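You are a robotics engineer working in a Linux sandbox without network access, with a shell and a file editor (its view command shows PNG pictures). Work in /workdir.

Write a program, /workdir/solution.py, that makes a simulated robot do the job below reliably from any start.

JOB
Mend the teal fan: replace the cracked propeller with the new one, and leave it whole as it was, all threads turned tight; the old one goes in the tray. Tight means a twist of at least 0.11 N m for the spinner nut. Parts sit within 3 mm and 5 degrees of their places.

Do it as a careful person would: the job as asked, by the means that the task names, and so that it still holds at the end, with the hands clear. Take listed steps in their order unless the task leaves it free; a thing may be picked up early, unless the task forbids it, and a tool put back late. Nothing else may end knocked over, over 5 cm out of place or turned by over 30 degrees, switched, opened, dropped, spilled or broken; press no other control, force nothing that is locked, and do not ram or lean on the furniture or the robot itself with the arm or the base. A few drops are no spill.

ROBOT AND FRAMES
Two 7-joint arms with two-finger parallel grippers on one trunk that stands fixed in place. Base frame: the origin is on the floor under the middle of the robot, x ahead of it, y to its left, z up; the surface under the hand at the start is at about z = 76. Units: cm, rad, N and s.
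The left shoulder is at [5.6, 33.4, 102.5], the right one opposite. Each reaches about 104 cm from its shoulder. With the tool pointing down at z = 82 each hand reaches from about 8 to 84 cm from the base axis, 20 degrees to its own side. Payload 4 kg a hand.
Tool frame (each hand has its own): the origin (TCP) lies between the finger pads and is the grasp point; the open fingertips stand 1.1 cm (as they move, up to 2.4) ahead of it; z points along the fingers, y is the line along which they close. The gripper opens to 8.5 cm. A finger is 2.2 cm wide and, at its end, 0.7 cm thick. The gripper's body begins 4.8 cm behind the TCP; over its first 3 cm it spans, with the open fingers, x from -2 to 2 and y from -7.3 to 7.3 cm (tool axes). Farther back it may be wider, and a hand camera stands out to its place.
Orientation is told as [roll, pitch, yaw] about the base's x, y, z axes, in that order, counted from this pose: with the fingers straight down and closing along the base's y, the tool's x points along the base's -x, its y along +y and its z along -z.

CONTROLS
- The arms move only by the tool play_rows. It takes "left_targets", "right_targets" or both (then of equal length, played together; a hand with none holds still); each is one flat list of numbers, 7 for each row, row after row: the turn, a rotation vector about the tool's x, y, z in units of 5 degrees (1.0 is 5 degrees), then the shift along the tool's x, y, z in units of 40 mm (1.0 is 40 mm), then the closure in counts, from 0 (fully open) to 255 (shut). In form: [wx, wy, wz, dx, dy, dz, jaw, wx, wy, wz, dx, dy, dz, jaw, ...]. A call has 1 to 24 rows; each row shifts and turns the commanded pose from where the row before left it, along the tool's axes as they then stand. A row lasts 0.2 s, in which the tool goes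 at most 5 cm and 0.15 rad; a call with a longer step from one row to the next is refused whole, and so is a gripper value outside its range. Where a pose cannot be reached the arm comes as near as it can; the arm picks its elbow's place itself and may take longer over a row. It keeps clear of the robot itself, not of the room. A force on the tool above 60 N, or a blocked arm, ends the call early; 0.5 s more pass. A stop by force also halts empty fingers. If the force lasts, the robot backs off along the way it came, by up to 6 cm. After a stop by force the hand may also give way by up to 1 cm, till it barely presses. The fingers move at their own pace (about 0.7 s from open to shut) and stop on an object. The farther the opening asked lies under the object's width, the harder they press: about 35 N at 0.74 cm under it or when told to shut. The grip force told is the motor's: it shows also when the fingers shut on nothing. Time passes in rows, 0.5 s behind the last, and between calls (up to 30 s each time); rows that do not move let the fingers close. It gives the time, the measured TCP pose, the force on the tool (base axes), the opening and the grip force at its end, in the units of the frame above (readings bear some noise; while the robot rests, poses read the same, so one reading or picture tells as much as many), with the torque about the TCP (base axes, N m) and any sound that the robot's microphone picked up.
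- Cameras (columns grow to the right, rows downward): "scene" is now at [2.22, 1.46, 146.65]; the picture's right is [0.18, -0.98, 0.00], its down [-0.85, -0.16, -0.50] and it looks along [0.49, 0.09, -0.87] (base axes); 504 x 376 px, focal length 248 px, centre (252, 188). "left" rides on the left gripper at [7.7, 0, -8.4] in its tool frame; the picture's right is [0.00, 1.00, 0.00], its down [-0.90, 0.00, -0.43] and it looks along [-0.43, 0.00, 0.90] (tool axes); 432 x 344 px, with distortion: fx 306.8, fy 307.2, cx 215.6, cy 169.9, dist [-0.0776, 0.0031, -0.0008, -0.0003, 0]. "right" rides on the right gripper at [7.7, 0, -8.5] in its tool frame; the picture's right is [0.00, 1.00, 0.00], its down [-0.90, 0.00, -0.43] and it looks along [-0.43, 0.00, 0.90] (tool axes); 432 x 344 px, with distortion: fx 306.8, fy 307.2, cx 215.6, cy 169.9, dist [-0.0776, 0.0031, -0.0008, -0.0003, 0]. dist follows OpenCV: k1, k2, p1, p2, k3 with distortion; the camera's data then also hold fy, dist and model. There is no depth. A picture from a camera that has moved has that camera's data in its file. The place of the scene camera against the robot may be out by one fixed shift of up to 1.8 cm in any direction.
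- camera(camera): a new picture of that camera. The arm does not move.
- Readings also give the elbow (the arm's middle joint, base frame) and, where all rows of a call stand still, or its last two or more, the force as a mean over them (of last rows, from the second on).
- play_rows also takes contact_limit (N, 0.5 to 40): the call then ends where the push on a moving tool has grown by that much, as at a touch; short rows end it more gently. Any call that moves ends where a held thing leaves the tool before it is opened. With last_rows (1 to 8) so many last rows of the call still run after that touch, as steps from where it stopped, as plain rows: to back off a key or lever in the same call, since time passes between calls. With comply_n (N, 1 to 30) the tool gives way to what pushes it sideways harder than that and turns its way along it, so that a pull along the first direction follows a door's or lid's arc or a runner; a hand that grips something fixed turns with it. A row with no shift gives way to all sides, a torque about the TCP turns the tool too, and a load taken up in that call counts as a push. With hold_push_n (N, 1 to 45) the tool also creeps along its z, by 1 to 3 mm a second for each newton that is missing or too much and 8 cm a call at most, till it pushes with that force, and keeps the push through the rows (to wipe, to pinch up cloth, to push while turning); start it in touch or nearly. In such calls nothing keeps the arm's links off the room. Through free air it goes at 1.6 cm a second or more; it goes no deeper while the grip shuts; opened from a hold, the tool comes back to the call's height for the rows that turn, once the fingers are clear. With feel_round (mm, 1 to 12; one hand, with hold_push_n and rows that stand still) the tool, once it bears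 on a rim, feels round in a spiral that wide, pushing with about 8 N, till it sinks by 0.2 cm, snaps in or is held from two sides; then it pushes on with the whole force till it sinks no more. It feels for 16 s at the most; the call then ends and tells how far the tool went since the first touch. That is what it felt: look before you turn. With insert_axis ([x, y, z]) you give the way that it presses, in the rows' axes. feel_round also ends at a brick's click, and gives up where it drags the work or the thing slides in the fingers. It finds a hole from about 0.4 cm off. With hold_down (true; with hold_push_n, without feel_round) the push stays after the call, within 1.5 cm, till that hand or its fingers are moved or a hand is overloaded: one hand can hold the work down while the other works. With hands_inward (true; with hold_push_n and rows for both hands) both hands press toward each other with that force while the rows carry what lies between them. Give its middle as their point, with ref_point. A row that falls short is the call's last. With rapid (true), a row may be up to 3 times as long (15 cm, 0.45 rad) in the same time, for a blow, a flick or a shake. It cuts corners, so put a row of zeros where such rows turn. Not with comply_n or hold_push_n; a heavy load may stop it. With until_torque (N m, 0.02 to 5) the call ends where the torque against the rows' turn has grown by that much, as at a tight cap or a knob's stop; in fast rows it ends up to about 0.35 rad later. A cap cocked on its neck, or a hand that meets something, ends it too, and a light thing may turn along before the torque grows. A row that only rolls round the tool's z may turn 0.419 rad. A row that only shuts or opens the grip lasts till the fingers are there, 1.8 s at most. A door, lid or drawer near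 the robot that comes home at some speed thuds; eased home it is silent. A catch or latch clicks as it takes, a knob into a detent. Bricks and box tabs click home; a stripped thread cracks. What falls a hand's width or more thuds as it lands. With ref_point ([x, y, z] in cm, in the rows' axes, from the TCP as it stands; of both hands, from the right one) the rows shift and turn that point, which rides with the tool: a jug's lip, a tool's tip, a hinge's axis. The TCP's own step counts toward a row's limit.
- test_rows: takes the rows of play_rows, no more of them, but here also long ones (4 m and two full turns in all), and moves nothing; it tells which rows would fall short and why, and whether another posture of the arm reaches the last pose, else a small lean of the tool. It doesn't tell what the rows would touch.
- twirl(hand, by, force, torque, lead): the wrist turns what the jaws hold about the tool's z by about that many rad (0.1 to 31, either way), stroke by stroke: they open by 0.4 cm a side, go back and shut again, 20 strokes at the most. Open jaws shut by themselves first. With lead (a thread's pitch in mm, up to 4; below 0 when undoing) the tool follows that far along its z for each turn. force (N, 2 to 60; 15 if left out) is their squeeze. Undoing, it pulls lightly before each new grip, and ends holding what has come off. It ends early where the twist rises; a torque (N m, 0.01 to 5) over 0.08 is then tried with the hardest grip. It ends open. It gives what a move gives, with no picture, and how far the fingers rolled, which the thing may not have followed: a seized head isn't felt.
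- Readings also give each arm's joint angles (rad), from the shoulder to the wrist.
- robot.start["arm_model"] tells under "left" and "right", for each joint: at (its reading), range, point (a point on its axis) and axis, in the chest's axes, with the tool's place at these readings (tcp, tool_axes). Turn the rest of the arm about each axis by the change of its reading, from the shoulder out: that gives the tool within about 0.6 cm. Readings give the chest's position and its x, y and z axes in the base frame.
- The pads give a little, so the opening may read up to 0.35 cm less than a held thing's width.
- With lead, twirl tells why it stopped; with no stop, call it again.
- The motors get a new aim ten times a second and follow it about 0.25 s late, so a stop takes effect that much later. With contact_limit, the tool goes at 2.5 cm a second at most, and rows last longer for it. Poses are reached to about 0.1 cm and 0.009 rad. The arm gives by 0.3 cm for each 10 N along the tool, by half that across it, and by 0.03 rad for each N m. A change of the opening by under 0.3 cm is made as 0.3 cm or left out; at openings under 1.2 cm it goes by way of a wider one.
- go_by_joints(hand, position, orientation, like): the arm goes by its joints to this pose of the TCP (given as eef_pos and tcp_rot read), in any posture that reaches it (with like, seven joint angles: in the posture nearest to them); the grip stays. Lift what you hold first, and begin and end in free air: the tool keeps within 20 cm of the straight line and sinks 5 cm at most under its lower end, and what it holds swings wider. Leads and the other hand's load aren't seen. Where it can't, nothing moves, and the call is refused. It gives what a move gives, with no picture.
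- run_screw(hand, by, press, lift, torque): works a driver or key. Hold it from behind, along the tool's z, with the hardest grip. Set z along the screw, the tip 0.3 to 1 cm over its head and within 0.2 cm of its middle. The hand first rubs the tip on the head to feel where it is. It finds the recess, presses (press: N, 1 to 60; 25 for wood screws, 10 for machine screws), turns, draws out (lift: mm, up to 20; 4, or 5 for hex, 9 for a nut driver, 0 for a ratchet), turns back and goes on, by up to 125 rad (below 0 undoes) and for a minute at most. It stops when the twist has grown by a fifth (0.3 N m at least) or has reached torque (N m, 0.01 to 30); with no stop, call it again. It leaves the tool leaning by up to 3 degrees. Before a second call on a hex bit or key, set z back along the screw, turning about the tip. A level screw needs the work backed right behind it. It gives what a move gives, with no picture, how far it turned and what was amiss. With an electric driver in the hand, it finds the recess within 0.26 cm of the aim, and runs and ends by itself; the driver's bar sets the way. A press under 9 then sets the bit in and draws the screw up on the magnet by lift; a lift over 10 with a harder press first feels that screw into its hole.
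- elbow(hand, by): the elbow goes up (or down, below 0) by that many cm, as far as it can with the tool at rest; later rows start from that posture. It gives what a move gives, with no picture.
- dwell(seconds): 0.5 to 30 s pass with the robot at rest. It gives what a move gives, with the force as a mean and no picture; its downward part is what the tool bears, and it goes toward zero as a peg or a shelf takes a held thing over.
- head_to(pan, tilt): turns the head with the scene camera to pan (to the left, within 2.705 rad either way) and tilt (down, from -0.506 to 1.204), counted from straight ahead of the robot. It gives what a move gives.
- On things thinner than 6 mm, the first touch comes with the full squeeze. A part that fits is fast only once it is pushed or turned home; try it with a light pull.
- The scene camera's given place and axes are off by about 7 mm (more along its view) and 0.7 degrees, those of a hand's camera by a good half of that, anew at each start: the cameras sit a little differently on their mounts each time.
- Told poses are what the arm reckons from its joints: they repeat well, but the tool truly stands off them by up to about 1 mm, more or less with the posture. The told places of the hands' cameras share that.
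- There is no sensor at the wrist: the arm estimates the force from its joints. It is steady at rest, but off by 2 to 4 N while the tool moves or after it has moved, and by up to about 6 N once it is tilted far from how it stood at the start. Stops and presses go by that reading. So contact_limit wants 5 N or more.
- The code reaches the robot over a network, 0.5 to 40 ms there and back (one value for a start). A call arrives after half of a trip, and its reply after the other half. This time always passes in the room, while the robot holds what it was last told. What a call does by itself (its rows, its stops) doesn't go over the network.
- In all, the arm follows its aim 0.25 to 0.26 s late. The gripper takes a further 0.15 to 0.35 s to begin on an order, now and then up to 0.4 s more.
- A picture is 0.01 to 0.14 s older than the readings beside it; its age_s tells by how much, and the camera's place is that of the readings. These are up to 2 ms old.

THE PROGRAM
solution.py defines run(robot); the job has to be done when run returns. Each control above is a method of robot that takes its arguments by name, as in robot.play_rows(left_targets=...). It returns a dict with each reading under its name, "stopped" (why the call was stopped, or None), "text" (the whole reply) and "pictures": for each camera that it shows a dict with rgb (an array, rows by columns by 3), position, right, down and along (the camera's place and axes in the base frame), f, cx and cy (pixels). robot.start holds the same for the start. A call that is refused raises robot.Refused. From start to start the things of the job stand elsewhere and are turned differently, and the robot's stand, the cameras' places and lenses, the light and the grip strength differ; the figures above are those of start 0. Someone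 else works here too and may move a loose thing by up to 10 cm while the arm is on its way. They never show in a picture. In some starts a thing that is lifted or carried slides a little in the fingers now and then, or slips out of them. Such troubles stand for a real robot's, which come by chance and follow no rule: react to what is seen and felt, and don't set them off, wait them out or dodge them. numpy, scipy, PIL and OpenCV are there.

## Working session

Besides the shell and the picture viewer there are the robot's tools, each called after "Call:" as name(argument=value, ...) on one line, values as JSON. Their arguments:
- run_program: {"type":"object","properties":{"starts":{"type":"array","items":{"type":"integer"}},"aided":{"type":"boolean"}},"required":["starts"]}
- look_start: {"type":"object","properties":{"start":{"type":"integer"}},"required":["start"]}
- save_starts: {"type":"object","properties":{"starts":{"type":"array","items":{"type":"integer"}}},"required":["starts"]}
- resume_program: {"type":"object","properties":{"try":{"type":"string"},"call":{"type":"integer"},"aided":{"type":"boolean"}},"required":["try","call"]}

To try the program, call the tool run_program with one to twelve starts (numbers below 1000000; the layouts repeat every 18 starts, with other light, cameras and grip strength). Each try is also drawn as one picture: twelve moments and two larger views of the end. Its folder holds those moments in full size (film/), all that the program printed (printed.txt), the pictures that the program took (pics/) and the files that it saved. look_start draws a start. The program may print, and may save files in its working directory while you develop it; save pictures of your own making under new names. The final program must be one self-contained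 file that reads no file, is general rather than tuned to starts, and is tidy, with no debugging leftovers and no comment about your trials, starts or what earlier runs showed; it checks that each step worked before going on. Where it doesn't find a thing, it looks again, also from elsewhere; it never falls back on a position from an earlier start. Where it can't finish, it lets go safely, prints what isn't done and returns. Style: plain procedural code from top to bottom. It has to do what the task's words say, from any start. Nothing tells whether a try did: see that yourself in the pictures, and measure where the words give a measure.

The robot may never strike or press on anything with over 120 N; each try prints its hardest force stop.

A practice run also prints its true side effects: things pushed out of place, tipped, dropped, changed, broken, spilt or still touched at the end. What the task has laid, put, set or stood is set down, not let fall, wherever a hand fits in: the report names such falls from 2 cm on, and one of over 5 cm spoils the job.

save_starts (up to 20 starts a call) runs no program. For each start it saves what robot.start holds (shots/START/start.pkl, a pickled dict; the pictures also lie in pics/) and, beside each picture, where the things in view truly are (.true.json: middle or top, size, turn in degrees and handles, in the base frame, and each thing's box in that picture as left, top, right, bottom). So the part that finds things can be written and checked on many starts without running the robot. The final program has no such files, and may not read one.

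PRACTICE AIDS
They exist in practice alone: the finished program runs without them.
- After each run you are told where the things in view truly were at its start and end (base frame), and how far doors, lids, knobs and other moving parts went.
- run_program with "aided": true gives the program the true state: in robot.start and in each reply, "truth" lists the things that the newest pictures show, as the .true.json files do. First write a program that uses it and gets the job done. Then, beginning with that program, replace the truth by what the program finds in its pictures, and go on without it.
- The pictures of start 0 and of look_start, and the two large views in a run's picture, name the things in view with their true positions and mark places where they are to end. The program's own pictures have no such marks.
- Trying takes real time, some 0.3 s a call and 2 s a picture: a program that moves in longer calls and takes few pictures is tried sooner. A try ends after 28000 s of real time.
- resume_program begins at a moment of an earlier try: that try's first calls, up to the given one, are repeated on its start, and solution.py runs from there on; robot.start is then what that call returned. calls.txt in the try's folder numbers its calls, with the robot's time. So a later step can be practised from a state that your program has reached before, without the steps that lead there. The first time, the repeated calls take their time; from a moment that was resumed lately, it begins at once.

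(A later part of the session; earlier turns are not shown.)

```bash
cd /workdir/dev; ls -la; wc part1.py part2.py; cat part1.py
```

```text
total 660
drwxr-xr-x 2 agent agent  4096 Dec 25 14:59 .
drwxr-xr-x 8 agent agent  4096 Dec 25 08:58 ..
-rw-r--r-- 1 agent agent  2183 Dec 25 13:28 arm.py
-rwxr-xr-x 1 agent agent   197 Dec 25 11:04 build.sh
-rw-r--r-- 1 agent agent  1441 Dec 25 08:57 e1.py
-rw-r--r-- 1 agent agent   636 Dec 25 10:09 e10.py
-rw-r--r-- 1 agent agent  1637 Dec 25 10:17 e11.py
-rw-r--r-- 1 agent agent  1955 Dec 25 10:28 e12.py
-rw-r--r-- 1 agent agent  2710 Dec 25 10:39 e13.py
-rw-r--r-- 1 agent agent  1353 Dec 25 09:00 e2.py
-rw-r--r-- 1 agent agent  1233 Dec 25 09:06 e3.py
-rw-r--r-- 1 agent agent  1183 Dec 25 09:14 e4.py
-rw-r--r-- 1 agent agent   918 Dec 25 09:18 e5.py
-rw-r--r-- 1 agent agent   596 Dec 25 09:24 e6.py
-rw-r--r-- 1 agent agent  1427 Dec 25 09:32 e7.py
-rw-r--r-- 1 agent agent  2393 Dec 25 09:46 e8.py
-rw-r--r-- 1 agent agent  1992 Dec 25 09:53 e9.py
-rw-r--r-- 1 agent agent   176 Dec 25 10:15 fix0.npy
-rw-r--r-- 1 agent agent   176 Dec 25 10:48 fix0b.npy
-rw-r--r-- 1 agent agent  1514 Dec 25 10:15 g1.py
-rw-r--r-- 1 agent agent  1393 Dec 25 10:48 g2.py
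-rw-r--r-- 1 agent agent  3620 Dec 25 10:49 g3.py
-rw-r--r-- 1 agent agent  1119 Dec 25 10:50 g4.py
-rw-r--r-- 1 agent agent  2701 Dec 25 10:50 g5.py
-rw-r--r-- 1 agent agent  1698 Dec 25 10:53 g6.py
-rw-r--r-- 1 agent agent  5635 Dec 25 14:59 hooks.py
-rw-r--r-- 1 agent agent  2802 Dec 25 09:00 lib0.py
-rw-r--r-- 1 agent agent  4226 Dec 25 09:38 lib1.py
-rw-r--r-- 1 agent agent   176 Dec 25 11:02 m0.npy
-rw-r--r-- 1 agent agent 57602 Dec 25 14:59 main.py
-rw-r--r-- 1 agent agent   807 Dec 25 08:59 mont.py
-rw-r--r-- 1 agent agent 13403 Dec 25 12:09 p1.py
-rw-r--r-- 1 agent agent 10994 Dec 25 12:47 p2.py
-rw-r--r-- 1 agent agent   872 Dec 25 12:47 p3.py
-rw-r--r-- 1 agent agent  7467 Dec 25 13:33 p4.py
-rw-r--r-- 1 agent agent  3847 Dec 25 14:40 p5.py
-rw-r--r-- 1 agent agent 16765 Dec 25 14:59 p6.py
-rw-r--r-- 1 agent agent 14854 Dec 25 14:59 part1.py
-rw-r--r-- 1 agent agent 12636 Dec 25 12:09 part1_v1.py
-rw-r--r-- 1 agent agent 12980 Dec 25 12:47 part1_v2.py
-rw-r--r-- 1 agent agent 13177 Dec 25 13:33 part1_v3.py
-rw-r--r-- 1 agent agent 13254 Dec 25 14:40 part1_v4.py
-rw-r--r-- 1 agent agent 42748 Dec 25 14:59 part2.py
-rw-r--r-- 1 agent agent 31062 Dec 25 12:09 part2_v1.py
-rw-r--r-- 1 agent agent 32208 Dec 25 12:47 part2_v2.py
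-rw-r--r-- 1 agent agent 34398 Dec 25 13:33 part2_v3.py
-rw-r--r-- 1 agent agent 35191 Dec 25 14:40 part2_v4.py
-rw-r--r-- 1 agent agent   356 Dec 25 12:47 pl.py
-rw-r--r-- 1 agent agent  1133 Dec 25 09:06 rect.py
-rw-r--r-- 1 agent agent   415 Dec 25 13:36 restore.py
-rw-r--r-- 1 agent agent  1669 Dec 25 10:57 t1.py
-rw-r--r-- 1 agent agent  1128 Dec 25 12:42 t10.py
-rw-r--r-- 1 agent agent   593 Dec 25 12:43 t11.py
-rw-r--r-- 1 agent agent  1530 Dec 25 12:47 t12.py
-rw-r--r-- 1 agent agent  1850 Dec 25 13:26 t13.py
-rw-r--r-- 1 agent agent  1902 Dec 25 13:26 t14.py
-rw-r--r-- 1 agent agent  1423 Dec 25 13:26 t15.py
-rw-r--r-- 1 agent agent  1261 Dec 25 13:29 t16.py
-rw-r--r-- 1 agent agent  1050 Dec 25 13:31 t17.py
-rw-r--r-- 1 agent agent   912 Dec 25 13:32 t18.py
-rw-r--r-- 1 agent agent  1197 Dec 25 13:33 t19.py
-rw-r--r-- 1 agent agent  1605 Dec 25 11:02 t2.py
-rw-r--r-- 1 agent agent   532 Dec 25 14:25 t20.py
-rw-r--r-- 1 agent agent   497 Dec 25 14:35 t21.py
-rw-r--r-- 1 agent agent  2165 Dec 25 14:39 t22.py
-rw-r--r-- 1 agent agent  1751 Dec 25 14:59 t23.py
-rw-r--r-- 1 agent agent  2916 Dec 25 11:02 t3.py
-rw-r--r-- 1 agent agent  1347 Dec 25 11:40 t4.py
-rw-r--r-- 1 agent agent   800 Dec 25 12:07 t5.py
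-rw-r--r-- 1 agent agent   844 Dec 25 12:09 t6.py
-rw-r--r-- 1 agent agent   548 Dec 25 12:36 t7.py
-rw-r--r-- 1 agent agent   571 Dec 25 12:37 t8.py
-rw-r--r-- 1 agent agent   833 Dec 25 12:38 t9.py
-rw-r--r-- 1 agent agent  1154 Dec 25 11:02 util.py
-rw-r--r-- 1 agent agent  4528 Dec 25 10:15 vis0.py
-rw-r--r-- 1 agent agent  3390 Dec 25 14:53 x.py
-rw-r--r-- 1 agent agent   669 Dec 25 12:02 x1.py
-rw-r--r-- 1 agent agent   418 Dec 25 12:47 x2.py
-rw-r--r-- 1 agent agent  1515 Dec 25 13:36 x3.py
-rw-r--r-- 1 agent agent  1360 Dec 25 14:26 x4.py
-rw-r--r-- 1 agent agent  2750 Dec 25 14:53 x5.py
-rw-r--r-- 1 agent agent   225 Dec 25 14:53 x6.py
-rw-r--r-- 1 agent agent  1023 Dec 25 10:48 zoom.py
  295  1989 14854 part1.py
  984  5313 42748 part2.py
 1279  7302 57602 total
"""Mend the teal fan: take off clips, dome and nut, swap the propeller, and close it again.

Lengths are in cm and angles in rad, in the base frame.  A pose is [x, y, z, roll, pitch, yaw];
the pose of a part is that of the middle of its underside.
"""
from contextlib import suppress

import cv2
import numpy as np
from scipy.optimize import least_squares
from scipy.spatial.transform import Rotation

TABLE = 76.0
OVER_FAN = TABLE + 26.5
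FREE_DEPTH = 42.0  # of the bench, from its front edge to the things that stand at the back
THIRD = 2 * np.pi / 3
POST_CIRCLE = 12.7
THREAD = 1.25  # mm a turn
TIGHT = 0.19  # N m
SHOULDER = {'left': np.array([5.6, 33.4, 102.5]), 'right': np.array([5.6, -33.4, 102.5])}
SIDE = {'left': 1, 'right': -1}
MID_YAW = {'left': 2.4, 'right': -2.4}
WRIST_TO_TOOL = 31.0
UP = np.array([0, 0, 1.0])
FINGERS_DOWN = np.diag([-1.0, 1.0, -1.0])

# Hue in degrees, saturation and value from 0 to 255, each as (least, most).
COLOURS = {'teal': ((110, 195), (35, 255), (35, 255)), 'blue': ((198, 240), (40, 255), (25, 255)),
           'yellow': ((35, 65), (60, 175), (50, 255)), 'red': ((-20, 16), (100, 255), (35, 255)),
           'wood': ((16, 36), (105, 255), (22, 255)), 'pale': ((-60, 300), (0, 85), (85, 255)),
           'dark': ((-60, 300), (0, 105), (0, 150))}

job = {}


class Setback(Exception):
    """A step went wrong in a way that another attempt may put right."""


# ---------------------------------------------------------------- geometry

def level_turn(angle):
    return np.array([[np.cos(angle), -np.sin(angle)], [np.sin(angle), np.cos(angle)]])


def heading(angle):
    return np.array([np.cos(angle), np.sin(angle)])


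def disc(radius):
    return circle(radius, 0, 20)[None, :, :2]


def nearest(angle, wanted, period=2 * np.pi):
    """The angle, shifted by whole periods to lie as near as it can to the wanted one."""
    return angle + period * np.round((wanted - angle) / period)


def apart(one, other):
    return np.linalg.norm(np.subtract(one[:2], other[:2]))


# ---------------------------------------------------------------- outlines of the things
# An outline is a list of points [x, y, z, tangent (3), wire width]; a width of 0 marks an edge.

def circle(radius, z, count, wire=0.0, x=0.0, half_arc=np.pi):
    t = ((np.arange(count) + 0.5) / count * 2 - 1) * half_arc
    flat = np.zeros(count)
    return np.stack([x + radius * np.cos(t), radius * np.sin(t), flat + z,
                     -np.sin(t), np.cos(t), flat, flat + wire], 1)


def line(start, end, count, wire=0.0):
    start, way = np.array(start, float), np.subtract(end, start)
    t = (np.arange(count)[:, None] + 0.5) / count
    return np.c_[start + t * way, np.tile(way / np.linalg.norm(way), (count, 1)), np.full(count, wire)]


def all_round(times, *pieces):
    piece = np.vstack(pieces)
    turns = Rotation.from_euler('z', np.arange(times)[:, None] * 2 * np.pi / times).as_matrix()
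    return np.vstack([np.c_[piece[:, :3] @ t.T, piece[:, 3:6] @ t.T, piece[:, 6]] for t in turns])


def on_side(foot, top, length):
    """The outline of a round part that lies with its top towards x."""
    ends = [circle(radius, x, 12, half_arc=np.pi / 2)[:, [2, 1, 0, 5, 4, 3, 6]]
            for radius, x in ((foot, -length / 2), (top, length / 2))]
    sides = [line((-length / 2, y, 0), (length / 4, y, 0), 8) for y in (-foot, foot)]
    return np.vstack(ends + sides) + [0, 0, max(foot, top), 0, 0, 0, 0]


DOME_RING = circle(7.0, 3.82, 72, 0.3)
DOME_RINGS = np.vstack([DOME_RING, circle(11.44, 0.55, 72, 0.45)])
DOME = np.vstack([DOME_RINGS, circle(1.92, 5.65, 16),
                  all_round(48, line((4.0, 0, 3.7), (8.8, 0, 3.4), 3, 0.15))])
EYELET = np.vstack([circle(1.06, 0.55, 20), circle(0.45, 0.55, 10)])
EYELETS = all_round(3, circle(1.06, 0.6, 16, x=POST_CIRCLE, half_arc=2.4),
                    circle(0.45, 0.6, 8, x=POST_CIRCLE))
POST = np.vstack([circle(0.19, 0, 12), line((0, 0.28, -0.25), (0, 0.28, -1), 5),
                  line((0, -0.28, -0.25), (0, -0.28, -1), 5)])
CLIPS_ON = all_round(3, circle(0.93, 2.28, 20, x=POST_CIRCLE))
CAGE_RIM = circle(11.45, 0.0, 96, 0.5)
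CAGE = np.vstack([CAGE_RIM, circle(11.7, 0.0, 48), circle(11.2, 0.0, 48),
                  all_round(48, line((7.8, 0, -3.42), (10.0, 0, -3.05), 2, 0.15))])
BRACKETS = all_round(3, line((11.9, 0.92, 0.1), (13.7, 0.92, 0.1), 6),
                     line((11.9, -0.92, 0.1), (13.7, -0.92, 0.1), 6),
                     line((13.75, -0.9, 0.1), (13.75, 0.9, 0.1), 6))
CLIP = np.vstack([circle(0.93, 1.76, 32), circle(0.76, 0.0, 10, half_arc=1.1)])
NUT = np.vstack([circle(1.53, 2.25, 36), circle(1.62, 0.0, 14, half_arc=1.1)])
HUB = np.vstack([circle(1.89, 2.98, 36), circle(0.4, 2.86, 16)])
BLADE = np.array([(1.5, -0.7), (5.3, -4.7), (7.2, -4.4), (9.0, -2.0), (9.4, 0.6), (8.6, 3.0), (6.2, 4.8),
                  (4.6, 4.2), (1.5, 0.7)])
BLADES = np.array([BLADE @ level_turn(k * THIRD).T for k in range(3)])
TRAY = 11.2 * np.array([[(1, 1), (-1, 1), (-1, -1), (1, -1)]])

# Per kind of part: its outline and the support at which that is plain; its radius; the height of the
# TCP over its underside, its width in the fingers and the opening before the grip; and the heights
# of its underside over the table: where it meets the shaft or post, where it comes to rest on that,
# where it is home, and about where it lands if it falls onto the fan.
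KINDS = {'clip': dict(outline=CLIP, plain=0.5, radius=1.0, grip=2.75, width=1.85, gape=4.2,
                      meets=17.6, rests=16.48, home=16.3, lands=18.5),
         'nut': dict(outline=NUT, plain=0.5, radius=1.7, grip=3.0, width=3.34, gape=5.6,
                     meets=17.6, rests=16.95, home=16.2, lands=14.0),
         'hub': dict(outline=HUB, plain=0.5, radius=9.5, grip=4.25, width=3.72, gape=6.0,
                     meets=17.65, rests=13.22, home=13.22, lands=15.5),
         'dome': dict(outline=DOME, plain=0.35, radius=13.8, grip=6.35, width=4.38, gape=7.2,
                      meets=17.4, rests=15.78, home=15.78, lands=17.0)}
# The coloured patch of each kind: its shape, its height, the fineness of the search and its turns.
PATCHES = {'clip': (disc(0.95), 1.4, 0.15, [0]), 'nut': (disc(1.65), 1.7, 0.2, [0]),
           'hub': (BLADES, 1.2, 0.4, np.arange(12) * THIRD / 12), 'dome': (disc(3.0), 4.2, 0.3, [0])}
LIES = {'clip': {'upright': CLIP, 'on its side': on_side(0.76, 0.9, 1.7),
                 'upside down': np.vstack([circle(0.76, 1.85, 24), circle(0.34, 1.85, 12),
                                           circle(0.93, 0.2, 10, half_arc=1.1)])},
        'nut': {'upright': NUT, 'on its side': on_side(1.65, 1.5, 2.2),
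                'upside down': np.vstack([circle(1.66, 2.25, 36), circle(0.47, 2.25, 16)])}}
SPOKE_TURNS = np.linspace(-1, 1, 24) * np.pi / 48
SEARCH = [(0, 0)] + [radius * heading(k * np.pi / 3 + turn) for radius, turn in ((0.15, 0), (0.28, 0.5)) for k in range(6)]
FAN_Z = TABLE + KINDS['dome']['home']


# ---------------------------------------------------------------- pictures

def make_view(picture, mount):
    """A picture with its camera's place and axes, corrected by the error of the camera's mount."""
    axes = np.array([picture['right'], picture['down'], picture['along']], float).T
    return dict(picture=picture, layers={}, at=np.array(picture['position'], float) + axes @ mount[:3],
                axes=axes @ Rotation.from_rotvec(mount[3:]).as_matrix())


def blurred(view, blur):
    return cv2.GaussianBlur(np.asarray(view['picture']['rgb'], np.float32), (0, 0), blur)


def project(view, points):
    """Pixel places and depths of points of the base frame."""
    picture = view['picture']
    seen = (points - view['at']) @ view['axes']
    depth = np.maximum(seen[..., 2], 0.1)
    x, y = seen[..., 0] / depth, seen[..., 1] / depth
    k1, k2, p1, p2, k3 = picture.get('dist', np.zeros(5))
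    r2 = np.minimum(x * x + y * y, 2.0)
    bulge = 1 + r2 * (k1 + r2 * (k2 + r2 * k3))
    u = picture['cx'] + picture['f'] * (x * bulge + 2 * p1 * x * y + p2 * (r2 + 2 * x * x))
    v = picture['cy'] + picture.get('fy', picture['f']) * (y * bulge + 2 * p2 * x * y + p1 * (r2 + 2 * y * y))
    return np.stack([u, v], -1), depth


def sample(image, pixels, outside=0):
    return cv2.remap(image, pixels.astype(np.float32), None, cv2.INTER_LINEAR, borderValue=(outside,) * 4)


def layers(view, blur):
    """The picture's whiteness and its colour gradients, on a log scale so that shade matters little."""
    if blur not in view['layers']:
        image = np.log(blurred(view, blur) + 25)
        view['layers'][blur] = (image.min(2), cv2.Sobel(image, cv2.CV_32F, 1, 0) / 8,
                                cv2.Sobel(image, cv2.CV_32F, 0, 1) / 8)
    return view['layers'][blur]


def evidence(view, outline, poses, blur):
    """For each pose, how plainly the picture shows the outline there, from 0 to 1."""
    turns = Rotation.from_euler('xyz', poses[:, 3:] * [1, 1, 0]) * Rotation.from_euler('z', poses[:, 5:])
    turns = turns.as_matrix().transpose(0, 2, 1)
    points = outline[:, :3] @ turns + poses[:, None, :3]
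    pixels, depth = project(view, points)
    along = project(view, points + 0.05 * outline[:, 3:6] @ turns)[0] - pixels
    across = along[..., ::-1] * [1, -1] / (np.linalg.norm(along, axis=-1, keepdims=True) + 1e-9)
    white, slope_u, slope_v = layers(view, blur)
    total = np.zeros(len(poses))
    wire = outline[:, 6] > 0
    if wire.any():
        half = 0.5 * outline[wire, 6] * view['picture']['f'] / depth[:, wire] + blur + 0.7
        middle, side = pixels[:, wire], across[:, wire] * half[..., None]
        one, other = sample(white, middle + side, 9), sample(white, middle - side, 9)
        ridge = sample(white, middle + 0.2 * side) + sample(white, middle - 0.2 * side) - one - other
        total += np.tanh(np.maximum(ridge - 0.3 * np.abs(one - other), 0) / 0.8).sum(1)
    if not wire.all():
        middle, side = pixels[:, ~wire], across[:, ~wire]
        step = sample(slope_u, middle) * side[..., :1] + sample(slope_v, middle) * side[..., 1:]
        step = np.linalg.norm(step, axis=-1) * (blur + 0.7)
        total += (step / (step + 0.1)).sum(1)
    return total / len(outline)


def support(views, outline, poses, blur=0.7):
    poses = np.atleast_2d(poses)
    return np.concatenate([np.mean([evidence(view, outline, poses[i:i + 2000], blur) for view in views], 0)
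                           for i in range(0, len(poses), 2000)])


def fit(views, outline, pose, spread, blurs=(1.5, 1.0, 0.7)):
    """The pose near the given one at which the outline fits best, and its support there."""
    draws = np.random.default_rng(0)
    pose, scatter = np.array(pose, float), np.diag(np.square(spread, dtype=float))
    for blur in np.repeat(blurs, 4):
        poses = draws.multivariate_normal(pose, scatter, 320, check_valid='ignore', method='eigh')
        best = poses[np.argsort(-support(views, outline, poses, blur))[:24]]
        pose, scatter = best.mean(0), 1.6 * np.cov(best.T)
    return pose, support(views, outline, pose)[0]


def scan(views, outline, pose, reach, step, blur):
    """The pose, shifted over a level grid, at which the outline fits best."""
    shifts = np.arange(-reach, reach + step / 2, step)
    poses = np.tile(np.array(pose, float), (len(shifts) ** 2, 1))
    poses[:, :2] += np.stack(np.meshgrid(shifts, shifts), -1).reshape(-1, 2)
    return poses[support(views, outline, poses, blur).argmax()]


def best_turn(views, outline, pose, turns):
    """The pose, turned by one of the given angles, that fits best; in doubt, the unturned one."""
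    poses = np.tile(pose, (len(turns), 1))
    poses[:, 5] += turns
    return poses[(support(views, outline, poses, 1.0) + 0.04 * (turns == 0)).argmax()]


def fit_guard(views, wires, lugs, pose, spread):
    """Fit a wire guard: its 48 spokes give the fine yaw and its three lugs the coarse one."""
    pose = best_turn(views, wires, pose, SPOKE_TURNS)
    pose = best_turn(views, lugs, pose, np.arange(-8, 8) * np.pi / 24)
    return fit(views, wires, pose, [*spread, 0.005], (1.0, 0.7))


def colour_map(view, colour, centre, z, reach, step):
    """Where a level plane shows the colour, as a grid in x and y, with the places of its cells."""
    shifts = np.arange(-reach, reach + step / 2, step)
    x, y = np.meshgrid(centre[0] + shifts, centre[1] + shifts, indexing='ij')
    places = np.stack([x, y, np.full_like(x, z)], -1)
    hsv = cv2.cvtColor(blurred(view, 0.8) / 255, cv2.COLOR_RGB2HSV) * [1, 255, 255]
    hsv[..., 0] = (hsv[..., 0] + 60) % 360 - 60
    shows = np.zeros(hsv.shape[:2], np.float32)
    for name in colour.split(' or '):
        least, most = np.array(COLOURS[name]).T
        shows[np.all((hsv >= least) & (hsv <= most), -1)] = 1
    for finger in view.get('fingers', ()):
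        cv2.fillConvexPoly(shows, finger, 0)
    return sample(shows, project(view, places)[0]), places


def match(views, colour, corners, centre, z, reach, step, turns=(0.0,), not_at=()):
    """The pose at which polygons of a colour stand out most from their border, and how well (up to 1).

    Circles [x, y, radius] can be left out of the search."""
    size = np.linalg.norm(corners, axis=-1).max()
    border = int(np.ceil(min(1.5, 0.7 * size) / step))
    half = int(np.ceil(size / step)) + border + 1
    maps = [colour_map(view, colour, centre, z, reach + half * step, step) for view in views]
    shows, middles = np.mean([shown for shown, _ in maps], 0), maps[0][1][half:-half, half:-half]
    barred = sum(np.linalg.norm(middles[..., :2] - (x, y), axis=-1) < radius for x, y, radius in not_at)
    best = (-np.inf, None)
    for turn in turns:
        inside = np.zeros((2 * half + 1,) * 2, np.uint8)
        for polygon in corners @ level_turn(turn).T:
            cv2.fillPoly(inside, [np.round((polygon[:, ::-1] / step + half) * 16).astype(np.int32)], 1, shift=4)
        round_it = cv2.dilate(inside, cv2.getStructuringElement(cv2.MORPH_ELLIPSE, (2 * border + 1,) * 2)) - inside
        template = np.float32(inside / inside.sum() - round_it / round_it.sum())
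        scores = cv2.matchTemplate(shows, template, cv2.TM_CCORR) - barred
        cell = np.unravel_index(scores.argmax(), scores.shape)
        if scores[cell] > best[0]:
            best = (scores[cell], np.array([*middles[cell], 0, 0, turn]))
    return best[1], best[0]


def facing(view, pose):
    """The pose of a round part, turned so that its outline's foot is on the camera's side."""
    towards = view['at'][:2] - pose[:2]
    return np.array([*pose[:5], np.arctan2(towards[1], towards[0])])


def brightness(view, points, pose):
    """How bright the picture mostly is, from 0 to 255, at points of a part."""
    places = points[:, :3] @ Rotation.from_euler('z', pose[5]).as_matrix().T + pose[:3]
    return np.median(sample(blurred(view, 0.8), project(view, places[None])[0]).max(-1))
```

```bash
cd /workdir/dev; sed -n 1,420p part2.py
```

```text
def pin_down(view, part, guess):
    """The exact pose of a part that stands upright within a centimetre of a guess, or None."""
    kind = part['kind']
    if kind == 'dome':
        pose = scan([view], DOME_RING, guess, 1.2, 0.15, 1.5)
        pose, score = fit_guard([view], DOME, EYELETS, pose, [0.08, 0.08, 0, 0, 0])
    else:
        outline = KINDS[kind]['outline']
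        pose = scan([view], outline, facing(view, guess), 1.2 if kind == 'hub' else 0.6, 0.06, 1.0)
        pose, score = fit([view], outline, pose, [0.04, 0.04, 0, 0, 0, 0], (1.0, 0.7))
        if kind == 'clip' and brightness(view, circle(0.55, 0.3, 12, half_arc=1.0), pose) > 110:
            return None
        pose[5] = guess[5]
    if kind == 'hub':
        blades, shows = match([view], part['colour'], BLADES, pose, pose[2] + 1.2, 0.2, 0.2,
                              np.arange(120) * THIRD / 120)
        if shows < 0.2:
            return None
        pose[5] = blades[5]
    return pose if score > KINDS[kind]['plain'] else None


def patch_of(views, part, guess, reach, refuted=()):
    """Where the part's colour shows best in its shape, level with a guess and within reach; and how well."""
    not_at = [(*pose[:2], KINDS[part['kind']]['radius'] + 1) for pose in refuted]
    if part['kind'] in LIES:
        not_at += [(*other['pose'][:2], KINDS[other['kind']]['radius'] + 0.2) for other in job['parts']
                   if other is not part and (other['kind'], other['on']) in (('clip', 'fan'), ('clip', 'table'), ('dome', 'table'))]
    if guess[2] < TABLE + 8:
        not_at.append((*job['fan'][:2], 11))
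    shape, height, step, turns = PATCHES[part['kind']]
    pose, score = match(views, part['colour'], shape, guess, guess[2] + height, reach, step, turns, not_at)
    return upright(pose, guess[2], guess[5]), score


def likely_poses(view, part, guess, reach):
    """Rough poses at which a picture may show the part, the likeliest first."""
    refuted = []
    for _ in range(5):
        pose, score = patch_of([view], part, guess, reach, refuted)
        if score < 0.3:
            return
        yield pose
        refuted.append(pose)


def spot(view, part, guess, reach):
    """The pose of a part that stands upright on the table within reach of a guess, or None."""
    poses = (pin_down(view, part, rough) for rough in likely_poses(view, part, guess, reach))
    return next((pose for pose in poses if pose is not None), None)


def lie_of(views, part, guess):
    """How a small part lies on the table, and its pose; None and the guess if it isn't plain."""
    best = (0.55, None, guess)
    for lie, outline in LIES[part['kind']].items():
        poses = np.array([scan(views, outline, upright(guess, guess[2], turn), 0.8, 0.1, 1.0)
                          for turn in np.arange(24) * np.pi / 12])
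        pose = poses[support(views, outline, poses, 1.0).argmax()]
        pose, score = fit(views, outline, pose, [0.04, 0.04, 0, 0, 0, 0.08], (1.0, 0.7))
        score += 0.02 * (lie == 'upright')
        if score > best[0]:
            best = (score, lie, pose)
    return best[1:]


def mount_error(pictures, fan):
    """Work out how a hand camera sits on its mount, from pictures of the dome's ring from several sides.

    Gives the error, the fan's pose, and by how far the pictures still disagree."""
    mount, ring = np.zeros(6), DOME_RING[:, :3].mean(0)
    for reach, spread, blurs in ((2.4, [0.2, 0.2, 0.5], (2.0, 1.2, 0.7)), (0.4, [0.1, 0.1, 0.1], (1.0, 0.7))):
        seen = []
        for picture in pictures:
            view = make_view(picture, mount)
            pose = scan([view], DOME_RING, fan, reach, reach / 12, blurs[0])
            pose = fit([view], DOME_RING, pose, [*spread, 0, 0, 0], blurs)[0]
            seen.append((pose[:3] + ring - view['at']) @ view['axes'])

        def misses(guess):
            views = [make_view(picture, guess[:6]) for picture in pictures]
            off = [view['at'] + view['axes'] @ place - ring - [*guess[6:], FAN_Z] for view, place in zip(views, seen)]
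            return np.r_[np.ravel(off), guess[:3] * 0.08, guess[3:6] * 4.0]

        result = least_squares(misses, np.r_[mount, fan[:2]])
        mount, fan = result.x[:6], np.r_[result.x[6:], fan[2:]]
    return mount, fan, np.abs(result.fun[:-6]).max()


# ---------------------------------------------------------------- the arms

def order(control, **arguments):
    reply = getattr(job['robot'], control)(**arguments)
    if 'right_eef_pos' in reply:
        job['reading'] = reply
    job['heard'] += ' '.join(row for row in reply['text'].splitlines() if row.startswith('heard'))
    return reply


def look(camera):
    """A new view; that of a hand's camera comes with the outlines of its fingers."""
    view = make_view(order('camera', camera=camera)['pictures'][camera], job['mount'][camera])
    if camera != 'scene':
        tool, half = measured(camera), job['reading'][camera + '_width'] / 2
        tip = 2.5 - 1.2 * (half / 4.25) ** 3
        corners = np.array([(x, half + y, z) for x in (-1.3, 1.3)
                            for y, z in ((-0.1, tip), (1.8, tip), (5, -2), (5, -6), (-0.1, -6))])
        view['fingers'] = [
            cv2.convexHull(np.int32(project(view, tool[:3] + corners * [1, side, 1] @ tool_axes(tool).T)[0]))
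            for side in (-1, 1)]
    return view


def tool_axes(pose):
    return Rotation.from_euler('xyz', pose[3:]).as_matrix() @ FINGERS_DOWN


def measured(hand):
    """The tool's pose as read, its yaw counted on from the turn of the last joint."""
    reading = job['reading']
    pose = np.r_[reading[hand + '_eef_pos'], reading[hand + '_tcp_rot']]
    wound = reading[hand + '_joint angles'][6] - 2.45
    pose[5] = nearest(pose[5], -SIDE[hand] * wound)
    return pose


def upright(place, z, yaw):
    return np.array([place[0], place[1], z, 0, 0, yaw])


def raised(pose, by):
    return pose + [0, 0, by, 0, 0, 0]


def ceiling(hand, place):
    """The greatest height at which the hand, pointing down, reaches a place."""
    return SHOULDER[hand][2] - WRIST_TO_TOOL + np.sqrt(max(73.0 ** 2 - apart(place, SHOULDER[hand]) ** 2, 0))


def check_hold(hand):
    part = job['held'][hand]
    if part and job['reading'][hand + '_width'] < part['grip width'] - 0.7:
        part['pose'] = upright(measured(hand), TABLE, part['pose'][5])
        part['on'], job['held'][hand] = 'lost', None
        raise Setback(f"the {part['name']} has slipped out of the fingers")


def heed(hand, reply):
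    """Raise a setback if a move was stopped by anything but the touch that it was to feel for."""
    if reply['stopped'] and 'as much as was asked' not in reply['stopped']:
        job['aim'][hand] = measured(hand)
        order('dwell', seconds=1.0)
        check_hold(hand)
        raise Setback(f"the {hand} hand was stopped: {reply['stopped']}")


def play(hand, path, step, **stops):
    """Play the rows that lead from the hand's aim straight to each pose of a path."""
    poses = [job['aim'][hand]]
    for goal in path:
        way = goal - poses[-1]
        count = int(max(1, np.ceil(np.linalg.norm(way[:3]) / step), np.ceil(np.linalg.norm(way[3:]) / 0.13)))
        poses += [*np.linspace(poses[-1], goal, count + 1)[1:], goal]
    rows = []
    for here, there in zip(poses, poses[1:] + poses[-1:]):
        back = tool_axes(here).T
        turn = Rotation.from_matrix(back @ tool_axes(there)).as_rotvec()
        rows.append([*np.degrees(turn) / 5, *back @ (there - here)[:3] / 4, job['jaw'][hand]])
    for i in range(0, len(rows), 24):
        reply = order('play_rows', **{hand + '_targets': np.ravel(rows[i:i + 24]).tolist()}, **stops)
        if reply['stopped']:
            break
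    job['aim'][hand] = poses[-1]
    heed(hand, reply)
    return reply


def move(hand, goal, step=3.5, via=()):
    """Go to a pose through free air."""
    for path in ([*via, goal], [goal]):
        length = np.linalg.norm((goal - [job['aim'][hand], *path][-2])[:3])
        reply = play(hand, path, step)
        check_hold(hand)
        miss = measured(hand) - goal
        if np.linalg.norm(miss[:3]) < 0.5:
            job['aim'][hand] = goal + miss * np.repeat([min(0.35 + length / 25, 1.0), 0.35], 3)
            return
        job['aim'][hand] = goal + miss
        if 'out of reach' in reply['text'] or np.linalg.norm(reply[hand + '_wrist_force']) > 10:
            break
    raise Setback(f'the {hand} hand fell short of {np.round(goal[:3])}')


def feel(hand, rise, force, step=0.15, along=UP):
    """Go straight, up or down as a rule, till the hand meets a resistance.  Tells whether it did."""
    start, way = job['aim'][hand], np.r_[along, 0, 0, 0]
    touched = bool(play(hand, [start + rise * way], max(step, abs(rise) / 21.9), contact_limit=force)['stopped'])
    gone = (measured(hand) - start) @ way
    if touched:
        job['aim'][hand] = start + gone * way
    elif abs(gone - rise) > 0.25:
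        play(hand, [start + gone * way], 0.3)
    check_hold(hand)
    return touched


def bearing(hand, place):
    """How far the arm is swung inwards when the hand is over a place."""
    reach = place[:2] - SHOULDER[hand][:2]
    return -SIDE[hand] * np.arctan2(reach[1], reach[0])


def posture(hand, pose):
    """Roughly the joint angles at a pose with the fingers down, for an elbow that stands outwards."""
    inwards = bearing(hand, pose)
    return [inwards - 0.85, 0.6, -1.4, 1.5, 0.6, 1.5, 2.55 - SIDE[hand] * pose[5] - inwards]


def swing(hand, goal):
    """Go by the joints, which keeps the shoulder from winding up, in legs that stay near the straight line."""
    start = job['aim'][hand]
    legs = int(abs(bearing(hand, goal) - bearing(hand, start)) / 0.75) + 1
    for leg in range(1, legs + 1):
        pose = start + (goal - start) * leg / legs
        reply = order('go_by_joints', hand=hand, position=pose[:3].tolist(), orientation=pose[3:].tolist(),
                      like=posture(hand, pose))
        job['aim'][hand] = measured(hand)
        heed(hand, reply)
        check_hold(hand)


def safe_level(hand, start, goal):
    """The height of the tool at which it and what it holds pass safely between two places."""
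    part = job['held'][hand]
    passes = min(apart(pose, job['fan']) for pose in np.linspace(start, goal, 21))
    if passes > 32:
        return TABLE + 13
    if not part:
        return OVER_FAN
    over_dome = part['kind'] == 'clip' and passes < 11
    return TABLE + KINDS[part['kind']]['meets'] + (5.2 if over_dome else 2.5) + measured(hand)[2] - held_pose(hand)[2]


def travel(hand, goal):
    """Go to a pose by rising, crossing at a safe height and sinking; with a small load, in one go."""
    start, part = job['aim'][hand], job['held'][hand]
    if apart(start, goal) < 1.0 and abs(goal[5] - start[5]) < 0.2:
        move(hand, goal, 2.0)
        return
    far = apart(start, goal) > (48 if part else 12)
    level = max(safe_level(hand, start, goal), OVER_FAN if far else 0)
    up, over = (raised(pose, max(min(level, ceiling(hand, pose)) - pose[2], 0)) for pose in (start, goal))
    if far:
        if up[2] > start[2] + 0.5:
            move(hand, up)
        with suppress(job['robot'].Refused):
            swing(hand, over)
        move(hand, goal, 2.5, [over])
    else:
        move(hand, goal, 4.5 if part else 2.5, [up, over])


def hover(hand, place, z, yaw):
    """Go over a place, as near to the height as the arm reaches, and look."""
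    travel(hand, upright(place, min(z, ceiling(hand, place)), yaw))
    return look(hand)


def set_jaw(hand, opening):
    job['jaw'][hand] = float(np.clip(255 * (1 - opening / 8.55), 0, 255))
    return order('play_rows', **{hand + '_targets': [0, 0, 0, 0, 0, 0, job['jaw'][hand]]})[hand + '_width']


def twirl(nut, by, torque):
    """Set the fingers at the nut's height and turn it; gives how far they rolled and why they stopped."""
    kind = KINDS['nut']
    if job['jaw']['right'] < 255:
        move('right', upright(nut['pose'], nut['pose'][2] + kind['grip'], job['aim']['right'][5]), 0.3)
    reply = order('twirl', hand='right', by=by, force=20, torque=torque, lead=float(np.copysign(THREAD, by)))
    rolled, why = float(reply.get('fingers rolled', 0)), str(reply['stopped'] or '')
    job['aim']['right'] = measured('right')
    job['jaw']['right'] = 255.0 if reply['right_finger_force'] > 8 else 255 * (1 - reply['right_width'] / 8.55)
    nut['pose'][2] = np.clip(nut['pose'][2] - rolled / (2 * np.pi) * THREAD / 10, TABLE + kind['home'], TABLE + kind['rests'])
    if reply['right_width'] < kind['width'] - 0.7:
        raise Setback('the fingers have lost the spinner nut')
    return rolled, why


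def stand_aside(hand):
    side = SIDE[hand]
    travel(hand, upright((44, side * max(45, side * job['fan'][1] + 42)), OVER_FAN + 8, side * np.pi / 2))


def clear_yaw(hand, place, wanted, period):
    """Of the yaws a whole number of periods from the wanted one, the nearest that leaves the hand room."""
    best = (np.inf, wanted)
    for yaw in wanted + period * np.arange(-24, 25):
        if abs(posture(hand, upright(place, 0, yaw))[6]) < 2.3:
            corners = place[:2] + np.array([(-11, 3), (-11, -3), (0, 8), (0, -8), (5, 0)]) @ level_turn(yaw).T
            room = min(min(apart(corner, job['fan']) - 15, job['back'] - corner[0]) for corner in corners)
            best = min(best, (abs(yaw - wanted) + 3 * max(-room, 0), yaw))
    return best[1]


# ---------------------------------------------------------------- finding things

def glance(pan):
    order('head_to', pan=float(pan), tilt=1.0)
    order('dwell', seconds=0.5)
    return look('scene')


def glances():
    """Pictures from the head: first as it stands, then turned to several sides."""
    yield look('scene')
    for pan in (0.0, -0.6, 0.6):
        yield glance(pan)


def sight_fan():
    """The rough pose of the closed fan: a teal knob in the middle of two wire rings."""
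    for view in glances():
        refuted = []
        for _ in range(6):
            knob = match([view], 'teal', disc(2.7), (45, 0), FAN_Z + 4.6, 50, 0.4, not_at=refuted)[0]
            pose, score = fit([view], DOME_RINGS, upright(knob, FAN_Z, 0), [0.4, 0.4, 0.8, 0, 0, 0])
            if score > 0.28:
                return upright(knob, FAN_Z, 0)
            refuted.append((*knob[:2], 4.5))
    raise Setback("the fan isn't to be seen")


def sight(name, colour, shape, z, period):
    """The rough pose of a large coloured thing, from the head."""
    for view in glances():
        pose, score = match([view], colour, shape, (45, 0), z, 85, 0.5, np.arange(12) * period / 12)
        if score > 0.4:
            return pose
    raise Setback(f"the {name} isn't to be seen")


def calibrate(hand):
    """Look at the closed fan from several sides, for the camera's mount and the fan's pose."""
    side = SIDE[hand]
    for _ in range(3):
        view = hover(hand, job['fan'], OVER_FAN + 7.5, side * 0.5)
        rough = scan([view], DOME_RING, job['fan'], 14, 0.25, 2.0)
        pose, score = fit([view], DOME_RING, rough, [0.2, 0.2, 0.4, 0, 0, 0])
        if score < 0.4:
            raise Setback("the dome isn't where it was seen from afar")
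        moved, job['fan'] = apart(pose, job['fan']), upright(pose, FAN_Z, job['fan'][5])
        if moved < 5:
            break
    fan = job['fan']
    pictures = [view['picture']]
    for shift, rise, yaw in (((0, 0), 0.5, 1.5), ((0, 0), 7.5, 2.5), ((0, 0), 0.5, 3.5), ((0, 0), 7.5, 4.3),
                             ((2, 6 * side), 5.5, 3.1)):
        pictures.append(hover(hand, fan[:2] + shift, OVER_FAN + rise, side * yaw)['picture'])
    mount, fan, disagreement = mount_error(pictures, fan)
    if disagreement > 0.15:
        raise Setback(f"the {hand} camera's pictures of the fan disagree")
    job['mount'][hand] = mount
    views = [make_view(picture, mount) for picture in pictures]
    job['fan'] = fit_guard(views, DOME, np.vstack([EYELETS, CLIPS_ON]), fan, [0.03, 0.03, 0, 0, 0])[0]


def measure_fan(hand):
    """Measure the fan's pose anew from two sides, following it if it has been moved."""
    closed = job['dome']['on'] == 'fan'
    ring, wires, lugs = (DOME_RING, DOME, np.vstack([EYELETS, CLIPS_ON])) if closed else (CAGE_RIM, CAGE, BRACKETS)
    for rise, turn in ((4, 1.2), (4, 0.8), (9, 1.2), (4, 1.0)):
        yaws = sorted(MID_YAW[hand] + np.array([-turn, turn]), key=lambda yaw: abs(yaw - job['aim'][hand][5]))
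        views = [hover(hand, job['fan'], OVER_FAN + rise, yaw) for yaw in yaws]
        pose = scan(views, ring, job['fan'], 1.0, 0.1, 1.0)
        if support(views, ring, pose)[0] < 0.3:
            pose = scan(views, ring, job['fan'], 14, 0.25, 2.0)
            pose = scan(views, ring, pose, 0.5, 0.1, 1.0)
        pose, score = fit_guard(views, wires, lugs, pose, [0.06, 0.06, 0, 0, 0])
        if score > 0.25:
            moved, job['fan'] = apart(pose, job['fan']), pose
            if moved < 2:
                return views
    raise Setback("the fan isn't where it was")


def place_on_fan(part, height='home'):
    """The pose that a part has on the fan."""
    fan = job['fan']
    place = fan[:2] + part['circle'] * heading(fan[5] + part['turn'])
    return upright(place, TABLE + KINDS[part['kind']][height], fan[5] + part['turn'])


def survey_table():
    """Map the bare wood on the right of the fan, along the table's front, where parts can be set down."""
    fan, wood = job['fan'], 0
    for shift in (24, 50):
        view = hover('right', (42, fan[1] - shift), OVER_FAN + 8, -np.pi / 2)
        shows, places = colour_map(view, 'wood', (40, fan[1] - 50), TABLE, 55, 0.5)
        wood = np.maximum(wood, shows)
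    bare = cv2.medianBlur(np.uint8(wood > 0.5), 7)
    job['room'] = 0.5 * cv2.distanceTransform(np.pad(bare, 1), cv2.DIST_L2, 5)[1:-1, 1:-1]
    job['places'] = places[..., :2]
    job['back'] = places[np.argmax(bare.sum(1) > 40), 0, 0] + FREE_DEPTH
    job['room'][places[..., 0] > job['back'] - 7] = 0


def berth(part):
    """How far from the fan's axis a part must stand for the hand to come straight down on it and lift it."""
    return max(21, 14.5 + KINDS[part['kind']]['radius'])


def free_place(part, from_fan=0):
    """A place on the table with room for the part and the fingers, handy to the fan."""
    places, radius = job['places'], KINDS[part['kind']]['radius']

    def distance(pose):
        return np.linalg.norm(places - pose[:2], axis=-1)
```

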